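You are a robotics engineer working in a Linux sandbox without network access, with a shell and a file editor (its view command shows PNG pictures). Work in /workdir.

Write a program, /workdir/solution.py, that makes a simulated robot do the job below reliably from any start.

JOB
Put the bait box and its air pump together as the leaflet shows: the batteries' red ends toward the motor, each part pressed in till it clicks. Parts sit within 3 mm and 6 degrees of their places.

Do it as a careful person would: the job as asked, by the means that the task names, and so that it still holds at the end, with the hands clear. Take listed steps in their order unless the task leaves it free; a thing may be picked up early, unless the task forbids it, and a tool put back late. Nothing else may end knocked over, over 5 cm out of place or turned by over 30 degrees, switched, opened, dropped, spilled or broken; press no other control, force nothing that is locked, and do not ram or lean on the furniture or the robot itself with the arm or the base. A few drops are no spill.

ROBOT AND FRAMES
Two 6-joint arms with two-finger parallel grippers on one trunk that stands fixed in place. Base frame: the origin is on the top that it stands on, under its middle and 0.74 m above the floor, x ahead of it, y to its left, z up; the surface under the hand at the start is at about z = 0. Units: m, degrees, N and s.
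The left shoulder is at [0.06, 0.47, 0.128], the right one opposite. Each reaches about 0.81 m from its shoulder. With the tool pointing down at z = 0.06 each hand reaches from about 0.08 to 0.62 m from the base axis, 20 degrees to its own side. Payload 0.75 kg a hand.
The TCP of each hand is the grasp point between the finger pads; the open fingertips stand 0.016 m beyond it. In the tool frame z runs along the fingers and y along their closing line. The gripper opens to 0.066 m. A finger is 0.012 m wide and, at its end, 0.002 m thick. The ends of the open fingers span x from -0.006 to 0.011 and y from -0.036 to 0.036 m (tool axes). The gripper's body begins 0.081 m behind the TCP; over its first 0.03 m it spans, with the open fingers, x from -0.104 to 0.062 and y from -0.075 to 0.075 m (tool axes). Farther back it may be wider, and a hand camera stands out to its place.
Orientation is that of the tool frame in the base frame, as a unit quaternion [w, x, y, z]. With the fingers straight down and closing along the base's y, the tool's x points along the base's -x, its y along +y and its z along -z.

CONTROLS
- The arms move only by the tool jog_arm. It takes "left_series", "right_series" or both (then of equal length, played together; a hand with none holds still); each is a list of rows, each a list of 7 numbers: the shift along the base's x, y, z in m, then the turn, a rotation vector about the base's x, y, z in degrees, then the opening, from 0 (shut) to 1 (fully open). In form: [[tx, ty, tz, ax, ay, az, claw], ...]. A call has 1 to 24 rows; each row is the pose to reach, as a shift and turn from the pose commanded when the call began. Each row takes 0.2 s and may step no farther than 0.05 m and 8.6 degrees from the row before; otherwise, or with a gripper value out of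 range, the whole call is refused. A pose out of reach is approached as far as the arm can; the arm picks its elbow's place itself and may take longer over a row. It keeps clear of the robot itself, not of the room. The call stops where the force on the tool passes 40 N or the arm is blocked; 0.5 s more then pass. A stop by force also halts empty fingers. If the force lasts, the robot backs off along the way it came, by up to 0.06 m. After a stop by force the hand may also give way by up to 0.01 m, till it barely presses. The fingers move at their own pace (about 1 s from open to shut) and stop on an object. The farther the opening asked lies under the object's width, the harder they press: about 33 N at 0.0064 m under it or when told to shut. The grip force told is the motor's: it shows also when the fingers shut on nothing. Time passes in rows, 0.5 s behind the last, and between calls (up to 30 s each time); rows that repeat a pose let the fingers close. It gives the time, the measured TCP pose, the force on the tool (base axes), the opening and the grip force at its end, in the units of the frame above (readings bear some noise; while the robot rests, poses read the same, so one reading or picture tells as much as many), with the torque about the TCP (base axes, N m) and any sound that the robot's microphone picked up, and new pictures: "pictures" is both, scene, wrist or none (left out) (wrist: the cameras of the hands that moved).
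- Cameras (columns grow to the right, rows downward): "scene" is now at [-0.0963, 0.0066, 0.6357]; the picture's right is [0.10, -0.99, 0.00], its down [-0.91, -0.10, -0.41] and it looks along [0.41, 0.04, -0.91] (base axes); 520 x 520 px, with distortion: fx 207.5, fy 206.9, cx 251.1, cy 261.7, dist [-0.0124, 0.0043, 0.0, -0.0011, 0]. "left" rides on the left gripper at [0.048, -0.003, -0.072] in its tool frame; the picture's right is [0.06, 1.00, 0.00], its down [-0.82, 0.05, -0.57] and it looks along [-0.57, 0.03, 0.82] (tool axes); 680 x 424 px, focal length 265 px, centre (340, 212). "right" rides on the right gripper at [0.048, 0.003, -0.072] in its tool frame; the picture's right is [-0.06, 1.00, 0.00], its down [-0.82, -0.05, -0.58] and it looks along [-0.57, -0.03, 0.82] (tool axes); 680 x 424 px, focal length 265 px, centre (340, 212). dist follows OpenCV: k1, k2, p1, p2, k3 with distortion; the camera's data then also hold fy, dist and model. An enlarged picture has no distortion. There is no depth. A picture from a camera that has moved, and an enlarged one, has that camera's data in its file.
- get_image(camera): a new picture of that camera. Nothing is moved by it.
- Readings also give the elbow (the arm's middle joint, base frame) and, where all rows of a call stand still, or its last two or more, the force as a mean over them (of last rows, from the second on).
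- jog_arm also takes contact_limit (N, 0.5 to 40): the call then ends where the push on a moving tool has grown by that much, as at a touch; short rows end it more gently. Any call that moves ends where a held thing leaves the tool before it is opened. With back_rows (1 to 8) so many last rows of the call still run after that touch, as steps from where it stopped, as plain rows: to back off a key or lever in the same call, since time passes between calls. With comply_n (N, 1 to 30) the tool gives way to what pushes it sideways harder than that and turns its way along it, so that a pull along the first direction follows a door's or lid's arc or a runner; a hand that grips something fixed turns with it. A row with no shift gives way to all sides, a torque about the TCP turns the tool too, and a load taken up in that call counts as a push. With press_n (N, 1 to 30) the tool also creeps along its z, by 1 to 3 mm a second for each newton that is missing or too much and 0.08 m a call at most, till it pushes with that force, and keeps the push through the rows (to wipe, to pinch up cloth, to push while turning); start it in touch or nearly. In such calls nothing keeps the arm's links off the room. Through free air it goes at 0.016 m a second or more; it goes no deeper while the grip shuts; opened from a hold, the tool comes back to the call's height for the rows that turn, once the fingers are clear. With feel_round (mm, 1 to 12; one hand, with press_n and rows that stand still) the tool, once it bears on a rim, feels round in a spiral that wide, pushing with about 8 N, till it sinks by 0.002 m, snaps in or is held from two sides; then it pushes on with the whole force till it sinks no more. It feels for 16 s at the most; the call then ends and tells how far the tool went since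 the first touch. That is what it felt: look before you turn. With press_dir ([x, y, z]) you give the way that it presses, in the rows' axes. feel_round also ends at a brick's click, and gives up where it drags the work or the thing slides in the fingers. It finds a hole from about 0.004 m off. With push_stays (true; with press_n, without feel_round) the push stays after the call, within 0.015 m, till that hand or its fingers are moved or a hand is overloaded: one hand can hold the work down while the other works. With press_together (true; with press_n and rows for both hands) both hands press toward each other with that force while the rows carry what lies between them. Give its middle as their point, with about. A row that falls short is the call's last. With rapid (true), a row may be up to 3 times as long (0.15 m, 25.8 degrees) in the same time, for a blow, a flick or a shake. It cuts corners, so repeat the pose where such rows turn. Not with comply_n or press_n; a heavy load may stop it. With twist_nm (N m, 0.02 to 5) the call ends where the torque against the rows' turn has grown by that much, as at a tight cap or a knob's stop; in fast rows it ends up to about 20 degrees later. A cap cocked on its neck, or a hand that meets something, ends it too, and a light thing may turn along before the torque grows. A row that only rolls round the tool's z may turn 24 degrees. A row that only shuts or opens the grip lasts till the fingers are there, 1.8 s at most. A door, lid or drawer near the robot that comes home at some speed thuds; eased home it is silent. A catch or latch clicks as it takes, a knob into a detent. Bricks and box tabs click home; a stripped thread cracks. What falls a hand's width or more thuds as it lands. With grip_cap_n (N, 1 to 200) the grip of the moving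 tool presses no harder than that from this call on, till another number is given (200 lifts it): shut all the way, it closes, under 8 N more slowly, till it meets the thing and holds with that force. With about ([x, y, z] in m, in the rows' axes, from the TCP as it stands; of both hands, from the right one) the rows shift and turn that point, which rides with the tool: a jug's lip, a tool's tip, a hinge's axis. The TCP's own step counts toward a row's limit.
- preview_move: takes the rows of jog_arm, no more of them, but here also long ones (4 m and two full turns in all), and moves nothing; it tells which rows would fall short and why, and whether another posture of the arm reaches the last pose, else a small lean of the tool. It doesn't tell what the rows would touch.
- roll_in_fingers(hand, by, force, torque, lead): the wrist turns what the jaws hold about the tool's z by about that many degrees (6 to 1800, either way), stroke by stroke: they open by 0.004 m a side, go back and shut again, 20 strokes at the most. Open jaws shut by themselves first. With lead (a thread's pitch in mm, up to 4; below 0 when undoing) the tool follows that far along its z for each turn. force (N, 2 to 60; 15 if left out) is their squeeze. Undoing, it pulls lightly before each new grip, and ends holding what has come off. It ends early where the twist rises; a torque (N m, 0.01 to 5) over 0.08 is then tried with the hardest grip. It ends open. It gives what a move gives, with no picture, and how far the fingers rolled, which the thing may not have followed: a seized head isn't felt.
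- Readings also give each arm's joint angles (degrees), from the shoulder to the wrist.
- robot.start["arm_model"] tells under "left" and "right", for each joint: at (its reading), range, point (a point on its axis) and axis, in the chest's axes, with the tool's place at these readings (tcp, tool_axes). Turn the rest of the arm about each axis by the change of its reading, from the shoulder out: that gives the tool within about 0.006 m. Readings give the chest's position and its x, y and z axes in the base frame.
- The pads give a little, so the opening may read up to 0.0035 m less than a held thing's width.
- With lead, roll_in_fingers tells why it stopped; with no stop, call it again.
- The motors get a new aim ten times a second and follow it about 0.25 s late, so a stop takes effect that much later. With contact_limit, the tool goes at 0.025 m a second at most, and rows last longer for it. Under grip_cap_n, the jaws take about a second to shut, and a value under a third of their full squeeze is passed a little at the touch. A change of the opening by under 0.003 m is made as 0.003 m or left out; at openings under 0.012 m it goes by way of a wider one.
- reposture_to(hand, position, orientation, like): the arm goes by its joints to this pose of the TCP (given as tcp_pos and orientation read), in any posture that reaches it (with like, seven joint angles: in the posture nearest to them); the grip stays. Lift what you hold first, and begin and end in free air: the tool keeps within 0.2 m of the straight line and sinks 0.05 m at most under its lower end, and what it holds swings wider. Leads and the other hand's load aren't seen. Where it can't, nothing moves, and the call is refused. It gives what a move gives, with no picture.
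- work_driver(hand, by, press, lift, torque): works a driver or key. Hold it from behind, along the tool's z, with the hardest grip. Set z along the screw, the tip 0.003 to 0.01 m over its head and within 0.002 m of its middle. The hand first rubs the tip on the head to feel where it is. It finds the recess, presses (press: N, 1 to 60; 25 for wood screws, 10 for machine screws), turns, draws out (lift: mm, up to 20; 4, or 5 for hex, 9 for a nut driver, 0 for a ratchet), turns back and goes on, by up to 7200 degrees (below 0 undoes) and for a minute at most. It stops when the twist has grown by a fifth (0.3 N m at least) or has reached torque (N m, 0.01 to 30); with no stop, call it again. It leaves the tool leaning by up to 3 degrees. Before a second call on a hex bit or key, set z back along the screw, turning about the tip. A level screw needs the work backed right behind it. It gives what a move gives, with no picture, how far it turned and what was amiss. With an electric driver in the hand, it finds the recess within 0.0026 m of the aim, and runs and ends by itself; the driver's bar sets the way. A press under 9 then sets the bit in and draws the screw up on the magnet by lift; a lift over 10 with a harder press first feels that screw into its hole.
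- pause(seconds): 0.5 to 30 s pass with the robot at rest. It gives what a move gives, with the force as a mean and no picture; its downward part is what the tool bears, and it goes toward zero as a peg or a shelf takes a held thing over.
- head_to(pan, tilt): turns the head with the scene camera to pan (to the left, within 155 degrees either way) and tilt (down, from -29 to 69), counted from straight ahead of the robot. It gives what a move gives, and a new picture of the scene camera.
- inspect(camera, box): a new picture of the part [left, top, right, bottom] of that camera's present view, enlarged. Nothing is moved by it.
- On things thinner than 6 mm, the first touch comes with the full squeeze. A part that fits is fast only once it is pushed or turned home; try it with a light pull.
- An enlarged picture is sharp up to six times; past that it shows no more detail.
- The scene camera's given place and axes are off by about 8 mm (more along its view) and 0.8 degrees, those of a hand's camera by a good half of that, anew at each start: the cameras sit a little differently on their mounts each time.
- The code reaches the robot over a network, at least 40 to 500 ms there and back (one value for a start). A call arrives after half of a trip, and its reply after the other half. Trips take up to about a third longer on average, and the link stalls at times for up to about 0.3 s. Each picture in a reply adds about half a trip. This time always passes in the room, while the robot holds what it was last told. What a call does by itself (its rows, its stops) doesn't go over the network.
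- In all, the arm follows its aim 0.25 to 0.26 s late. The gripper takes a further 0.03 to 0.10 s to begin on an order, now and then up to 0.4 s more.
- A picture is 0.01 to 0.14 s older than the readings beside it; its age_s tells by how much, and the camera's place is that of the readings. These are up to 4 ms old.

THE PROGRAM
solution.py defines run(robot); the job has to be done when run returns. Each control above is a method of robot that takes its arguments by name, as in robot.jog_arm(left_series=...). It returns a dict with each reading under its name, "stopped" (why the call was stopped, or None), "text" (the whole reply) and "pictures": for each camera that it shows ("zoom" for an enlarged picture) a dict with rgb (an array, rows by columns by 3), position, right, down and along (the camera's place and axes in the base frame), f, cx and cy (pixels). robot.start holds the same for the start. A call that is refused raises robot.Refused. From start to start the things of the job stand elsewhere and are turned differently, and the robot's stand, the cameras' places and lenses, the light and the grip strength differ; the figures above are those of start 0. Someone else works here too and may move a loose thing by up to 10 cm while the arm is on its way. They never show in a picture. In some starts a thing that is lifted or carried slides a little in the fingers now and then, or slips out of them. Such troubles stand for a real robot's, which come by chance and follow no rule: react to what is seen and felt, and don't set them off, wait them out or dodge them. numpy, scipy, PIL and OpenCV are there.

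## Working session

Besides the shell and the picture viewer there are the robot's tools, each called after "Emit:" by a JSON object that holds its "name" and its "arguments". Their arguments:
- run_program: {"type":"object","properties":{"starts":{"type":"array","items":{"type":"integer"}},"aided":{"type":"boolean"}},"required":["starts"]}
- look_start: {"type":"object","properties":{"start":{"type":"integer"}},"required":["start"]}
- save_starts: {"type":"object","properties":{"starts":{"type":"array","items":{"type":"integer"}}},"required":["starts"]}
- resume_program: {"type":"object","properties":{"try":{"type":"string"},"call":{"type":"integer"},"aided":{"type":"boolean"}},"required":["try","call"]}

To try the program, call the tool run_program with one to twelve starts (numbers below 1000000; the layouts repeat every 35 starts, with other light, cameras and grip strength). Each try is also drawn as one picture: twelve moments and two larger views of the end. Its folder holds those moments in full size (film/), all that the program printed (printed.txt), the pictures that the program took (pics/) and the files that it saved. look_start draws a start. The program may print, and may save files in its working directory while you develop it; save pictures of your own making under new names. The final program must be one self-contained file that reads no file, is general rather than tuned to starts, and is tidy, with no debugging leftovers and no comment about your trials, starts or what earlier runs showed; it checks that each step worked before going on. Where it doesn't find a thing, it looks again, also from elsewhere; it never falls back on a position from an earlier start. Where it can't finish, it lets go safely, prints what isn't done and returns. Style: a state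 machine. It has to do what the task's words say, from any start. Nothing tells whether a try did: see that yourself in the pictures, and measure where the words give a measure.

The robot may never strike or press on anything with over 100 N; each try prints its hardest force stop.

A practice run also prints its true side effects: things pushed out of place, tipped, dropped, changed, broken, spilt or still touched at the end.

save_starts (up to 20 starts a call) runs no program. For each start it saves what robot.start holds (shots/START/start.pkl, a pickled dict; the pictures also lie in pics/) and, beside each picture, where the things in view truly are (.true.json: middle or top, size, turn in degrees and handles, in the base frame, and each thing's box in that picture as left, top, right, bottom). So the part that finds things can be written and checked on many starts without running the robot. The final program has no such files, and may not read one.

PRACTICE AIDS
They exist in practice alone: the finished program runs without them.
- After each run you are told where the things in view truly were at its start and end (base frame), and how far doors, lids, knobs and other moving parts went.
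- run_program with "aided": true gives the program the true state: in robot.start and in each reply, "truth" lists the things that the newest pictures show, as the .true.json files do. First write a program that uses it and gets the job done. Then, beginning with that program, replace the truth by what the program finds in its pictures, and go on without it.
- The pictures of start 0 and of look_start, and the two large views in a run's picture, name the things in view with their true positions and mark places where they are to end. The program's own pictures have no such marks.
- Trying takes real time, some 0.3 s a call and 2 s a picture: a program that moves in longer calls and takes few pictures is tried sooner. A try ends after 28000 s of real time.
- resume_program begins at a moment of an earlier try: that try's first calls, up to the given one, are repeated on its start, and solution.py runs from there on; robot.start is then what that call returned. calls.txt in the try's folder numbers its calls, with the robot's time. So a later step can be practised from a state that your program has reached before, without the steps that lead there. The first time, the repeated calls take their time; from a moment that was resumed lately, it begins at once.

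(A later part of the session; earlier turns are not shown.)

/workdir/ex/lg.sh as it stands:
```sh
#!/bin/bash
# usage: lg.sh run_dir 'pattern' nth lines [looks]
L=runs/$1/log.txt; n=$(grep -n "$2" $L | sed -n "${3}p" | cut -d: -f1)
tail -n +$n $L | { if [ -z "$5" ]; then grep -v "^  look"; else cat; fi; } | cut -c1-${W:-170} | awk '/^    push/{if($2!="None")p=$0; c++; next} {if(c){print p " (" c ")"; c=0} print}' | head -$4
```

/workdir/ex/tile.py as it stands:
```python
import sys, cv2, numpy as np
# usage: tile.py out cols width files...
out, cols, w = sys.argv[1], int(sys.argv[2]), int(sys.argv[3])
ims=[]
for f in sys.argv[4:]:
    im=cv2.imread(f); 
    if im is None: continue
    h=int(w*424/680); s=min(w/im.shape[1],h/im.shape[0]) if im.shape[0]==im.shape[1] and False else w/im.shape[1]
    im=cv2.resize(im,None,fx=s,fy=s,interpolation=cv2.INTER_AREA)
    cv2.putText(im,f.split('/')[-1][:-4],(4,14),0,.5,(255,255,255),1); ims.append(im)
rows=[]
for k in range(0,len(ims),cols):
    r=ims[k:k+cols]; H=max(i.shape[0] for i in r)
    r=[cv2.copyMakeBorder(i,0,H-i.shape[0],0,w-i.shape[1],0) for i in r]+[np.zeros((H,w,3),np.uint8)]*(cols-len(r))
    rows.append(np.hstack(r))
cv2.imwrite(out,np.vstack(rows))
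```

```bash
cd /workdir; cat src/g_plan.py
```

```text
# ---------------------------------------------------------------- holds and seats, in mm

PAD = np.array([3, 0, 8]) * MM
LEANS = (0, 15, -15, 30, -30, 42, -42)
HAND_POINTS, HAND_CORNERS = Body('hand', HAND).shell(0.02), Body('hand', HAND).corners()


def hand_balls(*openings):
    """Centres and radii of balls that cover the hand with its fingers at these openings, in the tool's frame."""
    fingers = np.vstack([Finger(side, opening).shell() for side in (1, -1) for opening in openings])
    return np.vstack([np.c_[fingers, np.zeros(len(fingers))], np.c_[HAND_POINTS, np.full(len(HAND_POINTS), 0.006)]])


@dataclass(eq=False)
class Hold:
    """The tool's pose in a part's frame, the width between the fingers, and how far they open to come and go."""
    frame: np.ndarray
    width: float
    opening: float
    lift: float = 0.045
    toll: float = 0.0

    def __post_init__(self):
        self.balls = hand_balls(self.width, self.opening)


def holds(pad, closing, width, leans=LEANS, towards=-Z, spare=20, **rest):
    """Holds with the pads at a point, leaned about the closing line, with the hand either way round."""
    result = []
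    for lean, side in itertools.product(leans, (1, -1)):
        fingers = turn(lean * DEG * closing) @ towards
        axes = np.c_[np.cross(side * closing, fingers), side * closing, fingers]
        frame = pose(np.array(pad) * MM - axes @ PAD, axes)
        result.append(Hold(frame, width * MM, min((width + spare) * MM, OPEN), **rest))
    return result


def presses(x, y, z, yaws=range(0, 180, 30), opening=0):
    """Holds with the fingertips on a spot."""
    return [hold for yaw in yaws for hold in holds((x, y, z + 8), turn(yaw * DEG * Z) @ Y, opening, LEANS[:3], spare=0)]


def seats(x, y, z, yaws=(0,)):
    return np.array([pose(np.array([x, y, z]) * MM, turn(yaw * DEG * Z)) for yaw in yaws])


HOLDS = {
    'box': holds((0, 66, 70), Y, 8) + holds((0, -66, 70), Y, 8),
    'lid': holds((10, -14, 26), X, 12) + holds((10, -19, 29), Y, 42, spare=16, toll=4),
    'pump': holds((54, 0, 28), Y, 40)
            + [hold for side, toll in ((1, 0), (-1, 3)) for hold in (
                *holds((61, 11 * side, 41), X, 42, -side * np.arange(33, 58, 6), toll=toll),
                *holds((48, 8 * side, 22), Z, 44, (0, 20, -20), towards=-side * Y, toll=toll),
                *holds((6, 10 * side, 5), Z, 10, (0, 20, -20), towards=-side * Y, spare=16, toll=15))],
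    'battery': holds((0, 0, 0), Y, 26) + holds((0, 0, 0), X, 50, toll=0.5),
    'cover': [hold for x in (0, 35, -35) for hold in holds((x, 0, 20), Y, 40, toll=5 * bool(x))],
    'pipe': holds((0, 58, 132), X, 14, lift=0.08)
            + [hold for side in (1, -1) for hold in (
                *holds((3.5 * side, 0, 96), side * Y, 6, (35, 45, 55, 90, 125, 135, 145), lift=0.08, toll=5),
                *holds((3.5 * side, 0, 60), side * Y, 6, (55, 90, 125), toll=5),
                *holds((3 * side, 0, 12), side * Y, 16, (55, 90, 125), toll=5),
                *holds((3 * side, 15, 133), Z, 14, (0, 20, -20, 45, -45), towards=-side * X, toll=1),
                *holds((3 * side, 64, 126), Z, 28, (0, 30, -30), towards=-side * X, toll=2))],
    'plug': [hold for yaw in range(0, 180, 30) for hold in holds((0, 0, 22), turn(yaw * DEG * Z) @ X, 21.5, LEANS[:5])],
}
PRESSES = {'lid': presses(10, -6, 38), 'pump': presses(3, 0, 10), 'battery': presses(0, 0, 12.4, [0], opening=8),
           'cover': presses(0, 0, 33.5), 'pipe': presses(0, 66, 140), 'plug': presses(0, 0, 29)}
SEATS = {
    'lid': ('box', [seats(0, 0, 78, (0, 180))]),
    'pump': ('lid', [seats(0, 38, 14)]),
    'battery': ('pump', [seats(5.5, 0, 23), seats(-49.5, 0, 23)]),
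    'cover': ('pump', [seats(-22, 0, 10, (0, 180))]),
    'pipe': ('pump', [seats(61, -66, -68)]),
    'plug': ('lid', [seats(-52, -26, 6, range(0, 360, 30))]),
}
IN_STAND = pose(0.0088 * Z, turn(-3 * DEG * X))
RESTS = {'pump': [pose(), *(pose(0.02 * Z, turn(side * 90 * DEG * X)) for side in (1, -1))],
         'battery': [pose(0.013 * Z)],
         'pipe': [*(pose((-0.08 * side, 0, 0.008), turn(side * 90 * DEG * Y)) for side in (1, -1)),
                  pose(0.14 * Z, turn(np.pi * Y))]}
RELAY, HOPELESS = 2.0, 50.0
GRAZE = 3 * MM  # how much lower than the top of the table a fingertip may be aimed
SHRUG = np.array([0, -1, 0, 0, 1, 0]) * DEG
LOW_THINGS = Body('low things', [block(OTHER, (-100, 800), (-600, 600), (-40, 40))])
RELAY_GRID = np.arange(0.12, 0.46, 0.05), np.arange(-0.33, 0.34, 0.055), range(0, 360, 30)
SITE_GRID = np.arange(0.15, 0.33, 0.025), np.arange(-0.15, 0.11, 0.025), range(0, 180, 15)


# ---------------------------------------------------------------- planning

def clearance(points, radii, bodies, table=True, ample=0.04):
    """The least gap, up to an ample one, that balls round the points of each row leave to the table and the bodies."""
    flat, reach = points.reshape(-1, 3), ample + np.max(radii)
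    x, y, z = flat.T.copy()
    gaps = z + GRAZE if table else np.full(len(flat), reach)
    for body in bodies:
        low, high = body.corners().min(0) - reach, body.corners().max(0) + reach
        near = np.nonzero((x > low[0]) & (x < high[0]) & (y > low[1]) & (y < high[1]) & (z < high[2]))[0]
        if len(near):
            gaps[near] = np.minimum(gaps[near], body.distance(flat[near]))
    return np.minimum((gaps.reshape(points.shape[:-1]) - radii).min(-1), ample)


def arm_clearance(arm, tools, balls, bodies):
    """The gap that the forearm, and balls that ride on the tool, leave at each tool pose."""
    elbows, wrists = arm.kinematics.forearm(tools)
    forearm = np.stack([elbows + share * (wrists - elbows) for share in np.linspace(0.4, 1, 5)], -2)
    return np.minimum(clearance(carry(tools, balls[..., :3]), balls[..., 3], bodies), clearance(forearm, 0.045, bodies))


def strain(arm, tools):
    """How awkward these tool poses are for an arm; infinite where it can't take them."""
    angles, spare = arm.kinematics.solve(tools)
    low, high = arm.kinematics.limits.T
    room = np.minimum(angles - low, high - angles) / DEG - (5, 5, 0, 14, 9, 14)
    lean, slant = np.arccos(np.clip(-tools[..., 2, 2], -1, 1)) / DEG, np.abs(tools[..., 2, 1])
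    cost = (lean / 35) ** 2 + (np.maximum(0.07 - spare, 0) / 0.035) ** 2 + (angles[..., 3] / (70 * DEG)) ** 2
    cost += (np.maximum(1 - room / 12, 0) ** 2).sum(-1) + (np.maximum(40 - angles[..., 4] / DEG, 0) / 15) ** 2
    for frame, toll in arm.shunned:
        near = norm(tools[..., :3, 3] - frame[:3, 3]) < 0.03
        aligned = (tools[..., :3, :3] * frame[:3, :3]).sum((-1, -2)) > 2.95
        cost += np.where(near & aligned, toll, 0)
    able = (spare > 0.012) & (room > 0).all(-1) & (angles[..., 4] > 15 * DEG) & (np.abs(angles[..., 3]) < 100 * DEG)
    return np.where(able & (lean < 62) & (slant < 0.6), cost + 12 * (slant > 0.35), np.inf)


def effort(arms, choices, frames, bodies=()):
    """The cost of taking or setting down a part, indexed by arm, by the part's pose and by hold.

    It covers the hand in touch, standing off and lifted, and how near it comes to any bodies given.
    """
    tools = np.array(frames)[:, None] @ np.array([hold.frame for hold in choices])
    stations = np.array([tools, tools @ STAND_OFF, np.array([pose(hold.lift * Z) for hold in choices]) @ tools])
    costs = np.array([strain(arm, stations).max(0) for arm in arms]) + [hold.toll for hold in choices]
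    costs[:, (tools[..., 2, :3] @ HAND_CORNERS.T).min(-1) + tools[..., 2, 3] < 0.007] = np.inf
    for arm, table in zip(arms, costs) if bodies else ():
        able = np.nonzero(np.isfinite(table))
        if len(able[0]):
            balls = np.array([hold.balls for hold in choices])[able[1]]
            gaps = arm_clearance(arm, stations[:, able[0], able[1]], balls, bodies).min(0)
            table[able] += np.where(gaps > 0.001, (np.maximum(0.012 - gaps, 0) / 0.008) ** 2, np.inf)
    return costs


@dataclass
class Transfer:
    """One arm carries a part to a goal in one hold."""
    cost: float = np.inf
    arm: Arm = None
    hold: Hold = None
    goal: np.ndarray = None


def cheapest(arms, choices, costs, goals):
    a, g, h = np.unravel_index(costs.argmin(), costs.shape)
    return Transfer(costs[a, g, h], arms[a], choices[h], goals[g]) if np.isfinite(costs.min()) else Transfer()


def free_places(name, bodies, xs, ys, yaws):
    """Resting poses of a part on a grid that leave a gap to all bodies, and a cost for narrow gaps."""
    grid = itertools.product(xs, ys, yaws, RESTS.get(name, [pose()]))
    frames = np.array([pose((x, y, 0), turn(yaw * DEG * Z)) @ rest for x, y, yaw, rest in grid])
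    shell = Body(name, SHAPES[name]).shell(0.03)
    gaps = clearance(carry(frames, shell), 0, bodies, table=False, ample=0.06)
    return frames[gaps > 0.015], ((0.06 - gaps[gaps > 0.015]) / 0.025) ** 2


def relay_costs(there, tolls, finish):
    """By arm, place and hold: the cost of setting a part down and going on from there, in up to three more holds."""
    for _ in range(3):
        costs = there + ((there + finish).min((0, 2)) + tolls + RELAY)[:, None]
        finish = np.minimum(finish, costs.min(1, keepdims=True, initial=np.inf) + RELAY)
    return costs


def next_transfer(arms, name, source, goals, bodies):
    """The transfer that brings a part to one of its goals or, if that is easier, to a place on the way."""
    choices = HOLDS[name]
    take, put = (effort(arms, choices, frames, bodies) for frames in ([source], goals))
    direct = cheapest(arms, choices, take + put, goals)
    if direct.cost < take.min() + put.min() + RELAY + 1 or np.isinf(take.min() + put.min()):
        return direct
    places, tolls = free_places(name, bodies, *RELAY_GRID)
    finish = put.min(1, keepdims=True)
    rough = relay_costs(effort(arms, choices, places), tolls, finish)
    ranks = np.argsort(rough, axis=1)[:, :6]
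    likely = np.unique(ranks[np.isfinite(np.take_along_axis(rough, ranks, 1))])
    if not len(likely):
        return direct
    costs = relay_costs(effort(arms, choices, places[likely], bodies), tolls[likely], finish)
    return min(direct, cheapest(arms, choices, take + costs, places[likely]), key=lambda transfer: transfer.cost)


def seats_on(lids, name, slot=0):
    """The poses that a part may end in, for each pose that the lid may end in."""
    if name == 'lid':
        return lids[:, None]
    parent, slots = SEATS[name]
    return seats_on(lids, parent)[:, :1] @ slots[slot]


def outlook(arms, lids, parts):
    """For each pose that the lid might end in, a rough cost of bringing the parts there."""
    total = np.zeros(len(lids))
    for part in parts:
        choices, goals = HOLDS[part.name], np.swapaxes(seats_on(lids, part.name), 0, 1)[:2]
        take = effort(arms, choices, [part.frame])
        put = np.min([effort(arms, choices, frames) for frames in goals], 0)
        by_relay = np.inf if part.name == 'pipe' else put.min((0, 2)) + RELAY + 2
        total += np.minimum(np.minimum((take + put).min((0, 2)), by_relay), HOPELESS)
        if part.name not in ('lid', 'pipe'):
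            grip = carry(part.frame, choices[0].frame[:3, 3])
            local = np.einsum('kji,kj->ki', lids[:, :3, :3], grip - lids[:, :3, 3])
            total += (np.maximum(0.11 - SHAPES['box'][0].distance(local * (1, 1, 0)), 0) / 0.035) ** 2
    return total


def rehearsal(arms, lid, parts, others):
    """The full cost of bringing the parts, in their order, to a lid that ends at this pose."""
    built, total = [Body('box', SHAPES['box'], shifted(lid, -lid[2, 3] * Z))], 0
    for k, part in enumerate(parts):
        goals = seats_on(lid[None], part.name, sum(body.name == part.name for body in built))[0]
        transfer = next_transfer(arms, part.name, part.frame, goals, [*others, *built, *parts[k + 1:]])
        total += min(transfer.cost, HOPELESS)
        built.append(part.at(goals[0]))
    return total


def best_site(arms, box, parts, others, movable):
    """Where the box should stand for the work: a transfer, which has no arm if it can stay, and the lid's seat."""
    bodies = [*parts, *others]
    places, tolls = free_places('box', bodies, *SITE_GRID)
    places, tolls = np.concatenate([[box], places]), np.r_[0, tolls + 5 + 4 * norm(places[:, :3, 3] - box[:3, 3])]
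    lid_seats = SEATS['lid'][1][0]
    costs = np.array([tolls + outlook(arms, places @ seat, parts) for seat in lid_seats])
    take = effort(arms, HOLDS['box'], [box], bodies)
    tried = []
    for side, k in zip(*np.unravel_index(np.argsort(costs, axis=None), costs.shape)):
        lid, transfer = places[k] @ lid_seats[side], Transfer(0, goal=box)
        if len(tried) > 7 or any(cost < costs[side, k] + 12 for cost, *_ in tried):
            break
        if k and (not movable or any(norm(difference(lid, other) * AS_LENGTH) < 0.05 for *_, other in tried)):
            continue
        if k:
            goals = places[k] @ seats(0, 0, 0, (0, 180))
            transfer = cheapest(arms, HOLDS['box'], take + effort(arms, HOLDS['box'], goals, bodies), goals)
        if transfer.cost < 5:
            tried.append((tolls[k] + rehearsal(arms, lid, parts, others), transfer, lid))
    _, transfer, lid = min(tried, key=lambda trial: trial[0])
    return transfer, inverse(transfer.goal) @ lid


def spaced(arm, corners):
    """Postures along straight lines in joint space, about one row of a jog apart."""
    postures = []
    for first, last in zip(corners, corners[1:]):
        tools = [arm.links_at(first + share * (last - first))[-1] for share in np.linspace(0, 1, 9)]
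        steps = np.array([difference(after, before) for before, after in zip(tools, tools[1:])])
        count = int(8 * max(norm(steps[:, :3]).max() / 0.03, norm(steps[:, 3:]).max() / (6.5 * DEG)) + 0.98)
        postures += [first + (last - first) * (k + 1) / count for k in range(count)]
    return postures or [corners[-1]]


def ways_up(arm, angles):
    """Ways that lead up from a posture, straight at first and then from the shoulder, each with its height."""
    low, high = arm.kinematics.limits.T
    low, high = np.minimum(low + 0.1, angles), np.maximum(high - 0.1, angles)
    for rise, shrug in ((0, 0), (0, 8), (0, 18), (0, 32), (0.06, 0), (0.06, 18), (0.12, 0), (0.12, 18)):
        above, spare = arm.kinematics.solve(shifted(arm.kinematics.tool(angles), rise * Z))
        if spare > 0.03 or not rise:
            yield rise + 0.006 * shrug, [angles, *np.clip([above, above + shrug * SHRUG], low, high)]


def route(arm, goal, bodies):
    """Postures that bring the tool to the goal, going as high as it takes to keep clear."""
    balls = hand_balls(arm.read('grip_width'))
    if arm.load:
        balls = np.vstack([balls, np.pad(arm.load.body.at(arm.load.place).shell(), ((0, 0), (0, 1)))])

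    def gaps(tools):
        return np.array([arm_clearance(arm, np.array(tools), balls, group) for group in (bodies, [LOW_THINGS])]).T

    end_gaps, best, best_slack = gaps([arm.tool.frame, goal]), None, -np.inf
    pairs = itertools.product(ways_up(arm, arm.angles), ways_up(arm, arm.posture_for(goal)))
    for (_, out), (_, back) in sorted(pairs, key=lambda pair: pair[0][0] + pair[1][0]):
        postures = spaced(arm, out + back[::-1])
        ramp = 0.004 * np.arange(len(postures))[:, None]
        need = np.minimum(0.03, np.minimum(end_gaps[0] + ramp, end_gaps[1] + ramp[::-1]))
        found = gaps([arm.links_at(angles)[-1] for angles in postures])
        slack = ((found - need) / (np.maximum(need, 0) + 0.01)).min()
        if slack > best_slack:
            best, best_slack = postures, slack
        if slack > -0.12:
            break
    return best
```

```bash
cd /workdir; grep -n "^==" runs/036_start185/log.txt | awk -F: '{print $1": "$2}' | grep -n -A40 "TAKE pipe" | head -50; W=220 ex/lg.sh 036_start185 'TAKE pipe' 1 130 looks
```

```text
50:430: == TAKE pipe right call 429 t 563 
51-440: == CARRY pipe right call 452 t 598 
52-448: == RECOVER pipe right call 456 t 604 
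53-449: == CARRY pipe right call 457 t 609 
54-453: == INSERT pipe right call 461 t 610 
55-473: == INSERT pipe right call 485 t 639 dodge [ 0.13 -0.04  0.1 ]
56-499: == INSERT pipe right call 504 t 662 dodge [-0.21 -0.3  -0.11]
57-508: == RECOVER pipe right call 507 t 663 
58-509: == CARRY pipe right call 508 t 667 
59-517: == RECOVER pipe right call 512 t 669 
60-518: == CARRY pipe right call 513 t 672 
61-526: == RECOVER pipe right call 517 t 674 
62-527: == CARRY pipe right call 518 t 678 
63-535: == RECOVER pipe right call 522 t 680 
64-536: == SET_DOWN pipe right call 522 t 680 
65-584: == CHOOSE pipe right call 571 t 734 
66-585: == SEARCH pipe right call 571 t 734 
67-646: == CHOOSE pipe right call 626 t 827 
68-647: == SEARCH pipe right call 626 t 827 
69-708: == CHOOSE pipe right call 680 t 917 
70-709: == SEARCH pipe right call 680 t 917 
71-770: == CHOOSE pipe right call 734 t 1004 
72-771: == SEARCH pipe right call 734 t 1004 
73-832: == CHOOSE pipe right call 788 t 1092 
74-833: == SEARCH pipe right call 788 t 1092 
75-894: == CHOOSE pipe right call 842 t 1180 
76-895: == SEARCH pipe right call 842 t 1180 
77-953: == CHOOSE pipe right call 893 t 1265 
78-954: == SEARCH pipe right call 893 t 1265 
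79-1015: == CHOOSE pipe right call 947 t 1361 
80-1016: == SEARCH pipe right call 947 t 1361 
81-1077: == CHOOSE pipe right call 1001 t 1452 
82-1078: == FINISH pipe right call 1001 t 1452 
== TAKE pipe right call 429 t 563 
  hold 6 from [ 436 -175    9]/[ -2   1 -80] to [153 -71  23]/[  0   0 -86] seat
  look 135 right: box 1.00/124 d2.0,0.2 x1; lid 0.94/68 d0.3,0.0 x0; pipe 0.88/176 d1.8,0.8 x3
  look 136 scene: pipe 1.00/202 d0.8,0.0 x0
  look 137 scene: pipe 1.00/202 d0.8,0.1 x0
  look 138 right: box 1.00/56 d1.2,0.1 x0; pipe 0.94/188 d1.2,0.1 x0
  settle 1 [-8.6 -1.2 15.5 -0.1 -0.2  0.1] -> [ 1.   0.1  0.4  0.4 -0.4  0.1]
  settle 7 [-8.1 -1.5 18.1  0.4 -0.4  0.1] -> [ 0.2 -0.4  1.5 -0.  -0.1 -0.1]
  look 139 scene: pipe 0.92/223 d4.6,1.5 x0
  look 140 right: pipe 0.61/92 d1.1,0.5 x0
== CARRY pipe right call 452 t 598 
  look 141 right: lid 1.00/184 d0.8,0.1 x0; cove 1.00/152 d0.1,0.1 x0; NO-pipe 0.58/88 d6.4,2.4 x0
  look 142 scene: box 0.75/133 d1.1,0.0 x0; lid 0.99/555 d0.1,0.0 x0; cove 0.98/372 d0.8,0.2 x0
  refit pipe False [ 23.   15.4  -0.4   6.5 -10.1  -0.1]
  look 143 right: 
  refit pipe False [0. 0. 0. 0. 0. 0.]
  look 144 scene: 
  TROUBLE the pipe is not seen in the hand
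== RECOVER pipe right call 456 t 604 
== CARRY pipe right call 457 t 609 
  look 145 right: lid 1.00/292 d1.6,0.2 x3; pump 1.00/92 d0.2,0.0 x0; cove 0.93/260 d0.4,0.4 x3; pipe 0.76/88 d4.6,0.7 x0
  look 146 scene: box 0.82/150 d0.9,0.0 x0; lid 0.98/589 d0.1,0.0 x0; cove 1.00/372 d1.0,0.1 x0
  misfit [ 0.2 -1.5 93.3] [ 0.7  0.3 -0.7] in hand [ -0.4   3.4  -1.7 -12.7  -5.8   0.4] w 0.0129
== INSERT pipe right call 461 t 610 
  settle 1 [-2.2 -0.3 10.3  0.3 -0.7 -0.7] -> [0.1 0.6 1.3 0.2 0.4 0.2]
  look 147 right: lid 0.99/292 d1.4,0.2 x10; pump 0.97/128 d0.4,0.2 x1; cove 0.81/224 d0.6,0.3 x3; pipe 0.90/104 d0.6,0.1 x0
  look 148 scene: box 0.84/151 d0.7,0.0 x0; lid 0.97/591 d0.1,0.0 x0; cove 0.98/372 d1.4,0.1 x0
  misfit [-0.5  1.6 83.6] [-0.5  0.2  0.1] in hand [ -0.4   3.4  -1.2 -12.5  -5.8   0.4] w 0.0129
  settle 7 [0.7 0.6 8.6 0.1 0.5 0.1] -> [-0.3 -0.   0.1 -0.2  0.2  0.1]
    push 4.0 [ 5.2 -0.9 -0.6  0.2 -0.6 -0.3] [4.5, 10.3, 12.0] 0.0129 (11)
  look 149 right: lid 1.00/272 d0.6,0.1 x0; pump 1.00/120 d0.4,0.1 x1; cove 0.97/244 d0.6,0.3 x4; pipe 0.82/108 d1.7,0.7 x0
  look 150 scene: box 0.87/154 d0.7,0.0 x0; lid 0.96/568 d0.1,0.0 x0; cove 0.99/369 d1.2,0.1 x0
  misfit [ 1.   6.1 58.1] [ 0.6 -0.5 -0.2] in hand [ -0.3   3.3  -1.9 -12.6  -5.1   0.4] w 0.0129
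== INSERT pipe right call 485 t 639 dodge [ 0.13 -0.04  0.1 ]
  settle 2 [ 5.  -1.   0.  -0.7 -0.6 -0. ] -> [ 0.7  0.4  1.9  0.2 -0.1 -0.3]
  look 151 right: lid 1.00/284 d0.4,0.1 x0; pump 0.91/120 d0.4,0.2 x1; cove 0.81/220 d0.5,0.3 x1; NO-pipe 0.55/64 d1.2,0.4 x0
  look 152 scene: box 0.80/145 d0.9,0.0 x0; lid 0.96/574 d0.0,0.0 x0; cove 1.00/379 d1.4,0.1 x0
  refit pipe False [0. 0. 0. 0. 0. 0.]
  look 153 right: 
  refit pipe True [-21.9 -14.3   7.2  -6.    7.9  -0.5]
  look 154 scene: pipe 0.78/90 d2.7,1.3 x0
  misfit [ 0.3 -1.6 75.5] [-8.2 -5.4 -0.7] in hand [-0.9  6.7  1.  -4.2  0.2  1.1] w 0.0129
  settle 3 [-2.7 -0.6 -0.  -5.9  7.8 -0.8] -> [-0.1 -0.1 -2.  -0.1 -0.1 -0. ]
    push 5.9 [ 0.1 -0.4  4.7  0.1  0.2 -0.3] [2.1, 7.9, 8.6] 0.0129 (9)
  look 155 right: NO-pipe 0.39/52 d1.2,2.3 x1; lid 0.98/244 d0.4,0.0 x0; NO-pump 0.47/28 d0.0,0.0 x0; cove 1.00/204 d0.4,0.1 x0
  look 156 scene: box 0.82/145 d0.7,0.1 x0; lid 1.00/544 d0.2,0.0 x0; cove 0.99/372 d1.1,0.1 x0
  refit pipe False [0. 0. 0. 0. 0. 0.]
  look 157 right: 
  refit pipe False [0. 0. 0. 0. 0. 0.]
  look 158 scene: 
  misfit [ 1.4  1.3 62.7] [-0.1  0.  -0.4] in hand [-0.9  6.7  1.  -4.2  0.2  1.1] w 0.0129
== INSERT pipe right call 504 t 662 dodge [-0.21 -0.3  -0.11]
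  settle 1 [ 0.5 -1.1  0.   0.1 -0.1 -0.2] -> [-0.9 -0.3 -0.5 -0.3  0.3  0. ]
  look 159 right: lid 1.00/244 d0.2,0.1 x0; NO-pump 0.47/28 d0.1,0.0 x0; cove 0.92/192 d0.3,0.1 x0; NO-pipe 0.56/56 d32.8,11.7 x5
  look 160 scene: box 0.75/136 d0.8,0.0 x0; lid 0.99/555 d0.1,0.0 x0; cove 0.99/376 d1.4,0.1 x0
  refit pipe False [0. 0. 0. 0. 0. 0.]
  look 161 right: 
  refit pipe False [0. 0. 0. 0. 0. 0.]
  look 162 scene: 
  TROUBLE the pipe is not seen in the hand
== RECOVER pipe right call 507 t 663 
== CARRY pipe right call 508 t 667 
  look 163 right: lid 1.00/244 d0.2,0.1 x0; NO-pump 0.43/24 d0.1,0.0 x0; cove 0.82/168 d0.3,0.0 x0
  look 164 scene: box 0.82/150 d0.9,0.0 x0; lid 0.99/583 d0.2,0.0 x0; pump 1.00/40 d0.2,0.0 x0; cove 0.98/366 d1.2,0.1 x0
  refit pipe False [0. 0. 0. 0. 0. 0.]
  look 165 right: 
  refit pipe False [0. 0. 0. 0. 0. 0.]
  look 166 scene: 
  TROUBLE the pipe is not seen in the hand
== RECOVER pipe right call 512 t 669 
== CARRY pipe right call 513 t 672 
  look 167 right: lid 0.98/240 d0.1,0.0 x0; NO-pump 0.46/24 d0.0,0.0 x0; cove 0.82/168 d0.1,0.0 x0
  look 168 scene: box 0.81/147 d0.9,0.0 x0; lid 0.99/580 d0.2,0.0 x0; pump 1.00/43 d0.3,0.0 x0; cove 0.98/366 d1.2,0.0 x0
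  refit pipe False [0. 0. 0. 0. 0. 0.]
  look 169 right: 
  refit pipe False [0. 0. 0. 0. 0. 0.]
  look 170 scene: 
  TROUBLE the pipe is not seen in the hand
== RECOVER pipe right call 517 t 674 
== CARRY pipe right call 518 t 678 
  look 171 right: lid 0.93/224 d0.3,0.1 x0; NO-pump 0.38/20 d0.2,0.0 x0; cove 0.82/160 d0.3,0.0 x0; NO-pipe 0.53/72 d53.0,19.8 x5
  look 172 scene: box 0.82/150 d0.7,0.0 x0; lid 1.00/586 d0.2,0.0 x0; pump 1.00/43 d0.3,0.0 x0; cove 1.00/371 d1.3,0.0 x0
  refit pipe False [0. 0. 0. 0. 0. 0.]
  look 173 right: 
  refit pipe False [0. 0. 0. 0. 0. 0.]
  look 174 scene: 
  TROUBLE the pipe is not seen in the hand
== RECOVER pipe right call 522 t 680 
== SET_DOWN pipe right call 522 t 680 
    push 6 [ 0.8  0.3 34.5  0.2 -0.5  0.1] [0.5, 1.6, 12.8] 0.0129 (44)
  look 175 right: lid 0.96/356 d1.2,0.3 x3; pump 0.88/180 d0.5,0.1 x2; cove 0.74/212 d0.4,0.3 x2; pipe 0.90/140 d2.8,0.8 x1
  look 176 scene: lid 1.00/225 d3.6,0.1 x5; cove 1.00/163 d0.8,0.1 x5; pipe 0.83/50 d3.3,0.3 x26
  TRUTH bait box [173  -8  43] y-87 t0; bait box lid [173  -8  97] y-87 t0; air pump [211  -6 120] y-87 t0; battery [211 -12 115] y-86 t167; battery [208  43 115] y-86 t1; battery cover [210  16 119] y94 t0; air pipe [18
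== CHOOSE pipe right call 571 t 734 
== SEARCH pipe right call 571 t 734 
  locate pipe False 1.3s
  look 177 right: 
  look 178 scene: box 0.88/148 d1.8,0.0 x0; lid 0.98/708 d0.5,0.2 x7; pump 0.84/108 d1.1,0.1 x1; cove 0.94/360 d2.1,0.1 x3
  look 179 scene: lid 1.00/156 d0.1,0.1 x0; plug 0.97/236 d1.1,0.0 x0
  look 180 scene: NO-box 0.52/44 d1.7,0.0 x0; lid 0.97/280 d1.1,0.1 x3; pump 0.85/92 d0.6,0.1 x0
  locate pipe False 1.2s
  look 181 scene: 
  locate pipe False 0.3s
  look 182 scene: 
  locate pipe False 1.1s
  look 183 scene: 
  look 184 left: box 0.89/168 d1.2,0.1 x0; lid 1.00/224 d0.8,0.2 x1; cove 0.73/64 d1.7,0.1 x4; plug 0.98/176 d0.6,0.0 x0
  locate pipe False 0.1s
  look 185 left: 
  look 186 left: box 0.95/212 d0.9,0.1 x0; lid 0.96/608 d2.2,0.2 x2; pump 0.83/100 d0.4,0.1 x0; cove 0.96/368 d1.6,0.2 x6
  locate pipe False 0.1s
  look 187 left: 
  look 188 left: plug 1.00/176 d0.3,0.0 x0
  locate pipe False 0.4s
  look 189 left: 
  look 190 left: box 1.00/92 d1.0,0.1 x0; lid 1.00/56 d1.1,0.1 x0
  locate pipe False 0.1s
  look 191 left: 
  look 192 left: box 0.82/268 d1.3,0.2 x0; lid 0.97/480 d1.8,0.2 x4; pump 0.81/84 d0.4,0.0 x0; cove 0.76/292 d0.8,0.1 x0; plug 1.00/120 d0.5,0.0 x0
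  locate pipe False 0.8s
  look 193 left: 
  look 194 left: box 0.80/192 d2.5,0.2 x2; lid 0.99/700 d1.5,0.1 x2; pump 0.96/108 d0.3,0.0 x0; cove 0.95/364 d2.0,0.4 x14
  locate pipe False 0.7s
  look 195 left: 
  look 196 left: box 0.98/220 d1.8,0.2 x2; lid 1.00/464 d1.4,0.2 x3; pump 0.87/52 d0.2,0.0 x0; cove 0.91/244 d0.9,0.2 x3
  locate pipe False 0.2s
  look 197 left: 
  look 198 left: plug 1.00/128 d0.6,0.0 x0
  locate pipe False 0.6s
  look 199 left: 
```

```bash
cd /workdir; python3 ex/tile.py v/a.png 4 480 runs/036_start185/o{143,144,145,146,147,148,149,150,151,152,153,154}.jpg
```

```text
(no output)
```

View /workdir/v/a.png

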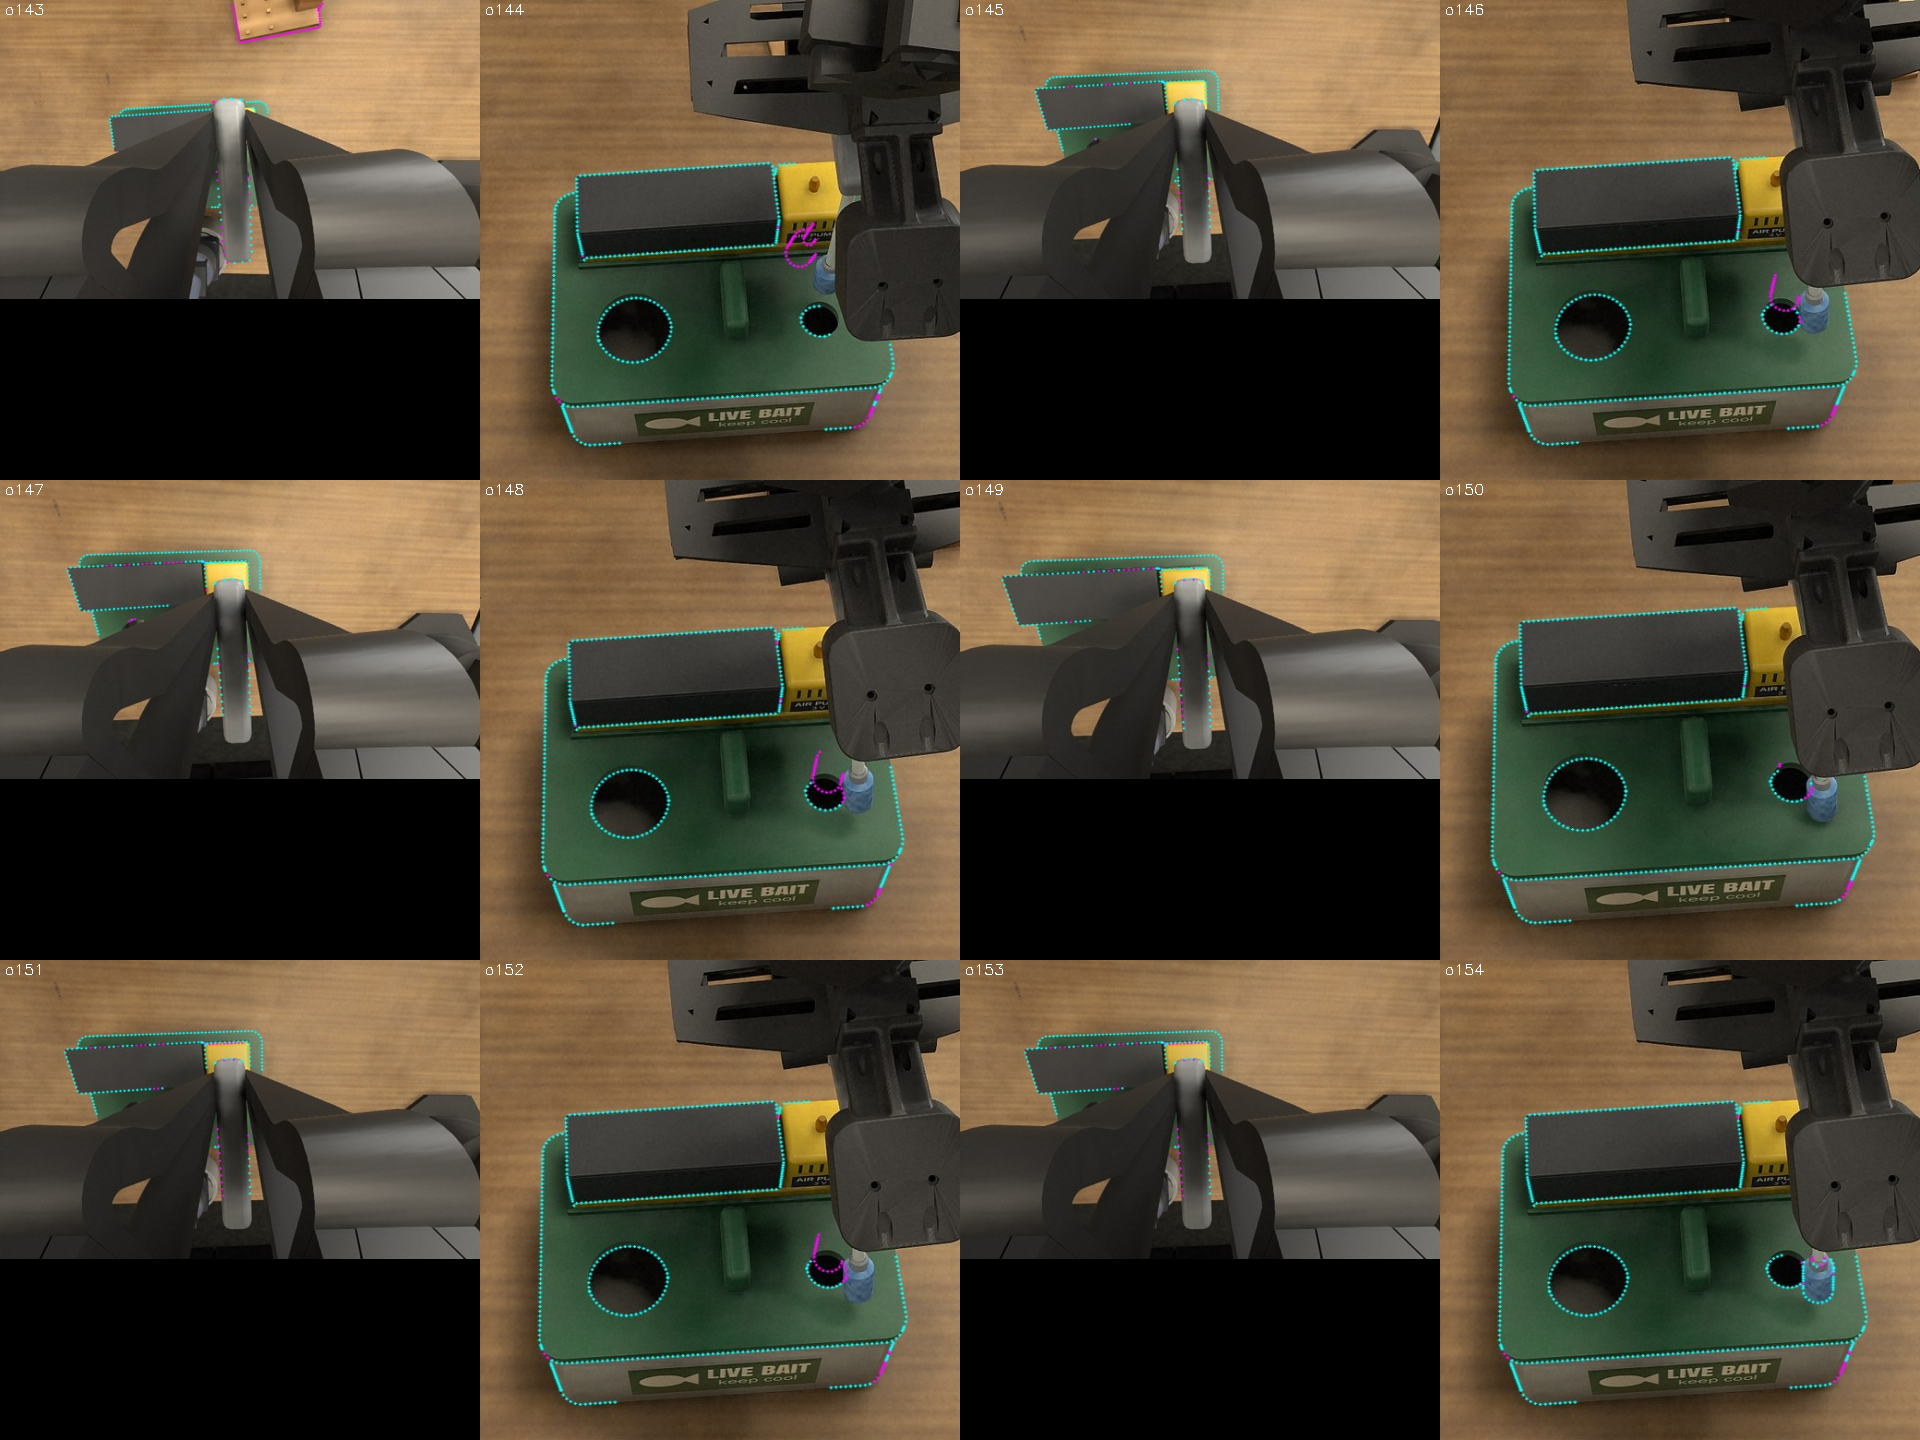

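```bash
cd /workdir; grep -n "heard" runs/036_start185/log.txt | cut -c1-200; grep TRUTH runs/036_start185/log.txt | tail -1; cat src/b_shape.py | sed -n 1,165p
```

```text
100:  call 88 t133 {} stopped: None {'heard': 'snap'} F [-0.4, 4.2, 20.2] w 0.0134
205:  call 217 t301 {} stopped: None {'heard': 'snap'} F [2.2, 6.6, 21.3] w 0.0
267:  call 283 t384 {} stopped: None {'heard': 'snap'} F [0.0, 1.3, 7.2] w 0.0246
351:  call 348 t465 {} stopped: None {'heard': 'snap'} F [-2.2, -6.9, 3.9] w 0.0244
421:  call 423 t556 {} stopped: None {'heard': 'snap'} F [1.0, -4.7, 22.5] w 0.0389
  TRUTH bait box [173  -8  43] y-87 t0; bait box lid [173  -8  97] y-87 t0; air pump [211  -6 120] y-87 t0; battery [211 -12 115] y-86 t167; battery [208  43 115] y-86 t1; battery cover [210  16 119] y94 t0; air pipe [187 -68  93] y-87 t7; hatch plug [401 404  15] y164 t0

# ---------------------------------------------------------------- solids and their outlines

GREEN, YELLOW, RED, BLUE, PALE, DARK, WOOD, OTHER, ROBOT = range(9)
NOTHING = -1
VIVID = (GREEN, YELLOW, RED, BLUE)
ALONG_X = turn(90 * DEG * Y)


def past_corner(first, second):
    """Signed distance from a square corner, given the distances beyond its two faces."""
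    return np.hypot(np.maximum(first, 0), np.maximum(second, 0)) + np.minimum(np.maximum(first, second), 0)


class Solid:
    """An upright prism on a rounded rectangle, which covers boxes and cylinders; given in mm."""

    def __init__(self, colour, centre, size, corner=0.0, bevel=0.0, axes=None, holes=(), traced=True):
        self.colour, self.holes, self.traced = colour, holes, traced
        self.frame = pose(np.array(centre, float) * MM, axes)
        self.half = np.array(size, float) * MM / 2
        self.bevel = bevel * MM
        self.corner = max(corner, bevel) * MM
        self.radius, self.corners = norm(self.half), self.shell(1)
        self.planes = self.bounding_planes()

    def bounding_planes(self):
        angles = np.arange(0, 360, 15 if self.corner > 5 * MM else 45 if self.corner > MM else 90) * DEG
        ring = np.c_[np.cos(angles), np.sin(angles), 0 * angles]
        normals = np.vstack([ring, Z, -Z] + ([unit(ring + Z), unit(ring - Z)] if self.bevel > MM else []))
        core = self.half - [self.corner, self.corner, self.bevel]
        reach = np.abs(normals) @ core + norm(normals[:, :2]) * (self.corner - self.bevel) + self.bevel
        normals = normals @ self.frame[:3, :3].T
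        return normals, reach + normals @ self.frame[:3, 3]

    def span(self, eye, rays):
        """The distances at which rays from the eye enter and leave the solid's hull."""
        normals, reach = self.planes
        rate = rays @ normals.T
        rate[np.abs(rate) < 1e-9] = 1e-9
        meet = (reach - normals @ eye) / rate
        return np.where(rate < 0, meet, -np.inf).max(1), np.where(rate > 0, meet, np.inf).min(1)

    def hit(self, eye, rays):
        """The distance along each ray to the solid's surface."""
        offset = self.frame[:3, 3] - eye
        near = offset @ offset - (rays @ offset) ** 2 < self.radius ** 2
        result = np.full(len(rays), np.inf)
        if near.any():
            enter, leave = self.span(eye, rays[near])
            for hole in self.holes:
                first, last = hole.span(eye, rays[near])
                enter = np.where((first <= enter) & (enter < last), last, enter)
            result[near] = np.where((enter < leave) & (enter > 0), enter, np.inf)
        return result

    def distance(self, points):
        """Signed distance of points from the solid's hull."""
        x, y, z = (np.abs(carry(inverse(self.frame), points)) - self.half).T
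        return past_corner(past_corner(x + self.corner, y + self.corner) - self.corner, z)

    def shell(self, step):
        """Points spread over the faces of the solid's bounding box."""
        ticks = [np.linspace(-half, half, int(np.ceil(2 * half / step)) + 1) for half in self.half]
        grid = np.array(list(itertools.product(*ticks)))
        return carry(self.frame, grid[(np.abs(grid) > self.half - 1e-6).any(1)])

    def profile(self, step):
        """Evenly spaced points round the rounded rectangle, with their outward normals."""
        core = self.half[:2] - self.corner
        points, normals = [], []
        for k, signs in enumerate([(1, 1), (-1, 1), (-1, -1), (1, -1)]):
            centre, before = core * signs, core * (signs[1], -signs[0])
            count = int(round(norm(centre - before) / step))
            share = (np.arange(count)[:, None] + 0.5) / max(count, 1)
            facing = np.array([np.cos(k * np.pi / 2), np.sin(k * np.pi / 2)])
            points.append(before + share * (centre - before) + self.corner * facing)
            normals.append(np.tile(facing, (count, 1)))
            count = int(round(self.corner * np.pi / 2 / step))
            angles = (k + (np.arange(count) + 0.5) / max(count, 1)) * np.pi / 2
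            normals.append(np.c_[np.cos(angles), np.sin(angles)])
            points.append(centre + self.corner * normals[-1])
        points, normals = np.vstack(points), np.vstack(normals)
        return np.c_[points, 0 * points[:, 0]], np.c_[normals, 0 * points[:, 0]]

    def outline(self, eye, step, hollow=False):
        """Points of the silhouette seen from the eye, with the normals that point off the material."""
        eye = carry(inverse(self.frame), eye)
        rim, side = self.profile(step)
        side = -side if hollow else side
        points, normals = [], []
        for cap in (Z, -Z):
            spine = rim - self.bevel * side + cap * (self.half[2] - self.bevel)
            sight = eye - spine
            to_side, to_cap = (sight * side).sum(1), sight @ cap
            edge = to_side * to_cap < 0
            normals.append(unit(np.abs(to_cap[edge, None]) * side[edge] + np.abs(to_side[edge, None]) * cap))
            points.append(spine[edge] + self.bevel * normals[-1])
        count = 0 if hollow else int(round(2 * (self.half[2] - self.bevel) / step))
        heights = ((np.arange(count) + 0.5) / max(count, 1) * 2 - 1) * (self.half[2] - self.bevel)
        for signs, way in itertools.product(itertools.product((1, -1), repeat=2), (1, -1)):
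            centre = (self.half[:2] - self.corner) * signs
            sight = eye[:2] - centre
            if count and norm(sight) > self.corner:
                angle = np.arctan2(sight[1], sight[0]) + way * np.arccos(self.corner / norm(sight))
                normal = np.array([np.cos(angle), np.sin(angle), 0])
                if (normal[:2] * signs >= 0).all():
                    points.append(np.r_[centre, 0] + self.corner * normal + heights[:, None] * Z)
                    normals.append(np.tile(normal, (count, 1)))
        return carry(self.frame, np.vstack(points)), np.vstack(normals) @ self.frame[:3, :3].T


def block(colour, xs, ys, zs, **rest):
    spans = np.array([xs, ys, zs], float)
    return Solid(colour, spans.mean(1), np.abs(spans[:, 1] - spans[:, 0]), **rest)


def post(colour, x, y, zs, diameter, **rest):
    return Solid(colour, (x, y, np.mean(zs)), (diameter, diameter, zs[1] - zs[0]), diameter / 2, **rest)


def roller(colour, xs, diameter, **rest):
    return Solid(colour, (np.mean(xs), 0, 0), (diameter, diameter, xs[1] - xs[0]), diameter / 2, axes=ALONG_X, **rest)


@dataclass(eq=False)
class Body:
    """A shape, which is a list of solids, at a pose."""
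    name: str
    solids: list
    frame: np.ndarray = field(default_factory=pose)

    def at(self, frame):
        return Body(self.name, self.solids, frame)

    def outline(self, eye, step):
        eye = carry(inverse(self.frame), eye)
        pieces = [(*piece.outline(eye, step, piece is not solid), solid.colour)
                  for solid in self.solids if solid.traced for piece in (solid, *solid.holes) if piece.traced]
        points, normals = (np.vstack([piece[k] for piece in pieces]) for k in (0, 1))
        colours = np.concatenate([np.full(len(piece[0]), piece[2]) for piece in pieces])
        return carry(self.frame, points), normals @ self.frame[:3, :3].T, colours

    def distance(self, points):
        local = carry(inverse(self.frame), points)
        return np.min([solid.distance(local) for solid in self.solids], axis=0)

    def corners(self):
        return carry(self.frame, np.vstack([solid.corners for solid in self.solids]))

    def shell(self, step=0.014):
        return carry(self.frame, np.vstack([solid.shell(step) for solid in self.solids]))


def cast(bodies, eye, rays):
    """Distance and colour of what each ray from the eye meets first."""
    depth, colour = np.full(rays.shape[:-1], np.inf), np.full(rays.shape[:-1], NOTHING)
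    for body in bodies:
        origin, local = carry(inverse(body.frame), eye), rays.reshape(-1, 3) @ body.frame[:3, :3]
        for solid in body.solids:
            hit = solid.hit(origin, local).reshape(depth.shape)
            colour[hit < depth] = solid.colour
            depth = np.minimum(depth, hit)
    return depth, colour
```

```bash
cd /workdir; for d in runs/02[3-9]_* runs/03[0-6]_*; do [ -f $d/log.txt ] && echo "$(basename $d) $(tail -1 $d/printed.txt | grep -o '| pipe.*' | sed 's/| plug.*//' | cut -c1-200)"; done | awk 'NF>1' | awk '{k=$3; print}' | sort -k3,3 | cut -c1-210
```

```text
023_start75 | pipe(r0) catch8 
024_start83 | pipe(r0) 
026_start118 | pipe(r0) 
029_start145 | pipe(r0) 
036_start180 | pipe(r0) catch11 
036_start188 | pipe(r0) 
023_start72 | pipe(r1) 
023_start74 | pipe(r1) 
024_start82 | pipe(r1) catch73 
024_start86 | pipe(r1) catch56 catch63 
024_start87 | pipe(r1) refit-x3 catch8 
024_start89 | pipe(r1) 
025_start107 | pipe(r1) 
025_start109 | pipe(r1) 
025_start94 | pipe(r1) 
026_start117 | pipe(r1) 
026_start122 | pipe(r1) 
026_start124 | pipe(r1) 
029_start129 | pipe(r1) 
029_start142 | pipe(r1) 
029_start144 | pipe(r1) 
030_start144 | pipe(r1) 
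030_start148 | pipe(r1) 
030_start152 | pipe(r1) 
030_start157 | pipe(r1) 
031_start159 | pipe(r1) 
036_start179 | pipe(r1) 
036_start187 | pipe(r1) 
023_start71 | pipe(r11) refit-x2 !the pipe is not seen in the hand! recover refit+ refit-x2 !the pipe is not seen in the hand! recover !there is no place to lay the pipe down! recover !there is no place to lay 
023_start81 | pipe(r11) refit-x2 
024_start84 | pipe(r11) 
025_start106 | pipe(r11) 
026_start116 | pipe(r11) 
026_start119 | pipe(r11) 
029_start141 | pipe(r11) 
030_start151 | pipe(r11) 
030_start154 | pipe(r11) 
036_start186 | pipe(r11) refit-x2 !the pipe is not seen in the hand! recover 
036_start189 | pipe(r11) 
024_start88 | pipe(r2) 
026_start123 | pipe(r2) 
031_start158 | pipe(r2) 
023_start77 | pipe(r3) 
023_start78 | pipe(r3) 
024_start85 | pipe(r3) 
024_start93 | pipe(r3) 
025_start112 | pipe(r3) 
025_start113 | pipe(r3) 
026_start120 | pipe(r3) 
026_start121 | pipe(r3) 
029_start128 | pipe(r3) 
030_start147 | pipe(r3) 
030_start153 | pipe(r3) catch9 
030_start155 | pipe(r3) catch9 
030_start156 | pipe(r3) catch54 refit+ !the box is not where it was! recover refit+ search catch73 catch2 catch11 catch10 catch9x2 !the pipe caught on an edge! recover catch61 !the pipe caught on an edge! recov
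033_start25 | pipe(r3) 
036_start182 | pipe(r3) 
036_start183 | pipe(r3) 
023_start79 | pipe(r4) 
025_start110 | pipe(r4) 
025_start114 | pipe(r4) 
031_start149 | pipe(r4) 
036_start184 | pipe(r4) refit+ 
023_start73 | pipe(r5) 
026_start108 | pipe(r5) 
029_start143 | pipe(r5) 
036_start178 | pipe(r5) catch71 
023_start70 | pipe(r6) 
023_start80 | pipe(r6) 
024_start90 | pipe(r6) 
025_start105 | pipe(r6) 
025_start92 | pipe(r6) !the right arm would fall short! recover 
026_start115 | pipe(r6) 
026_start125 | pipe(r6) 
029_start127 | pipe(r6) 
029_start140 | pipe(r6) 
029_start150 | pipe(r6) 
031_start160 | pipe(r6) 
031_start162 | pipe(r6) 
036_start185 | pipe(r6) refit-x2 !the pipe is not seen in the hand! recover catch58 refit- refit+ refit-x2 catch63 refit-x2 !the pipe is not seen in the hand! recover refit-x2 !the pipe is not seen in the hand!
023_start76 | pipe(r7) catch76 
024_start91 | pipe(r7) 
025_start111 | pipe(r7) 
029_start126 | pipe(r7) 
029_start161 | pipe(r7) 
030_start146 | pipe(r7) 
036_start181 | pipe(r7) 
024_start92 | pipe(r8) refit-x2 search refit-x28 | pipe(r16) refit-x3 set_down refit-x3 search | pipe(l19) | pipe(l1) 
```

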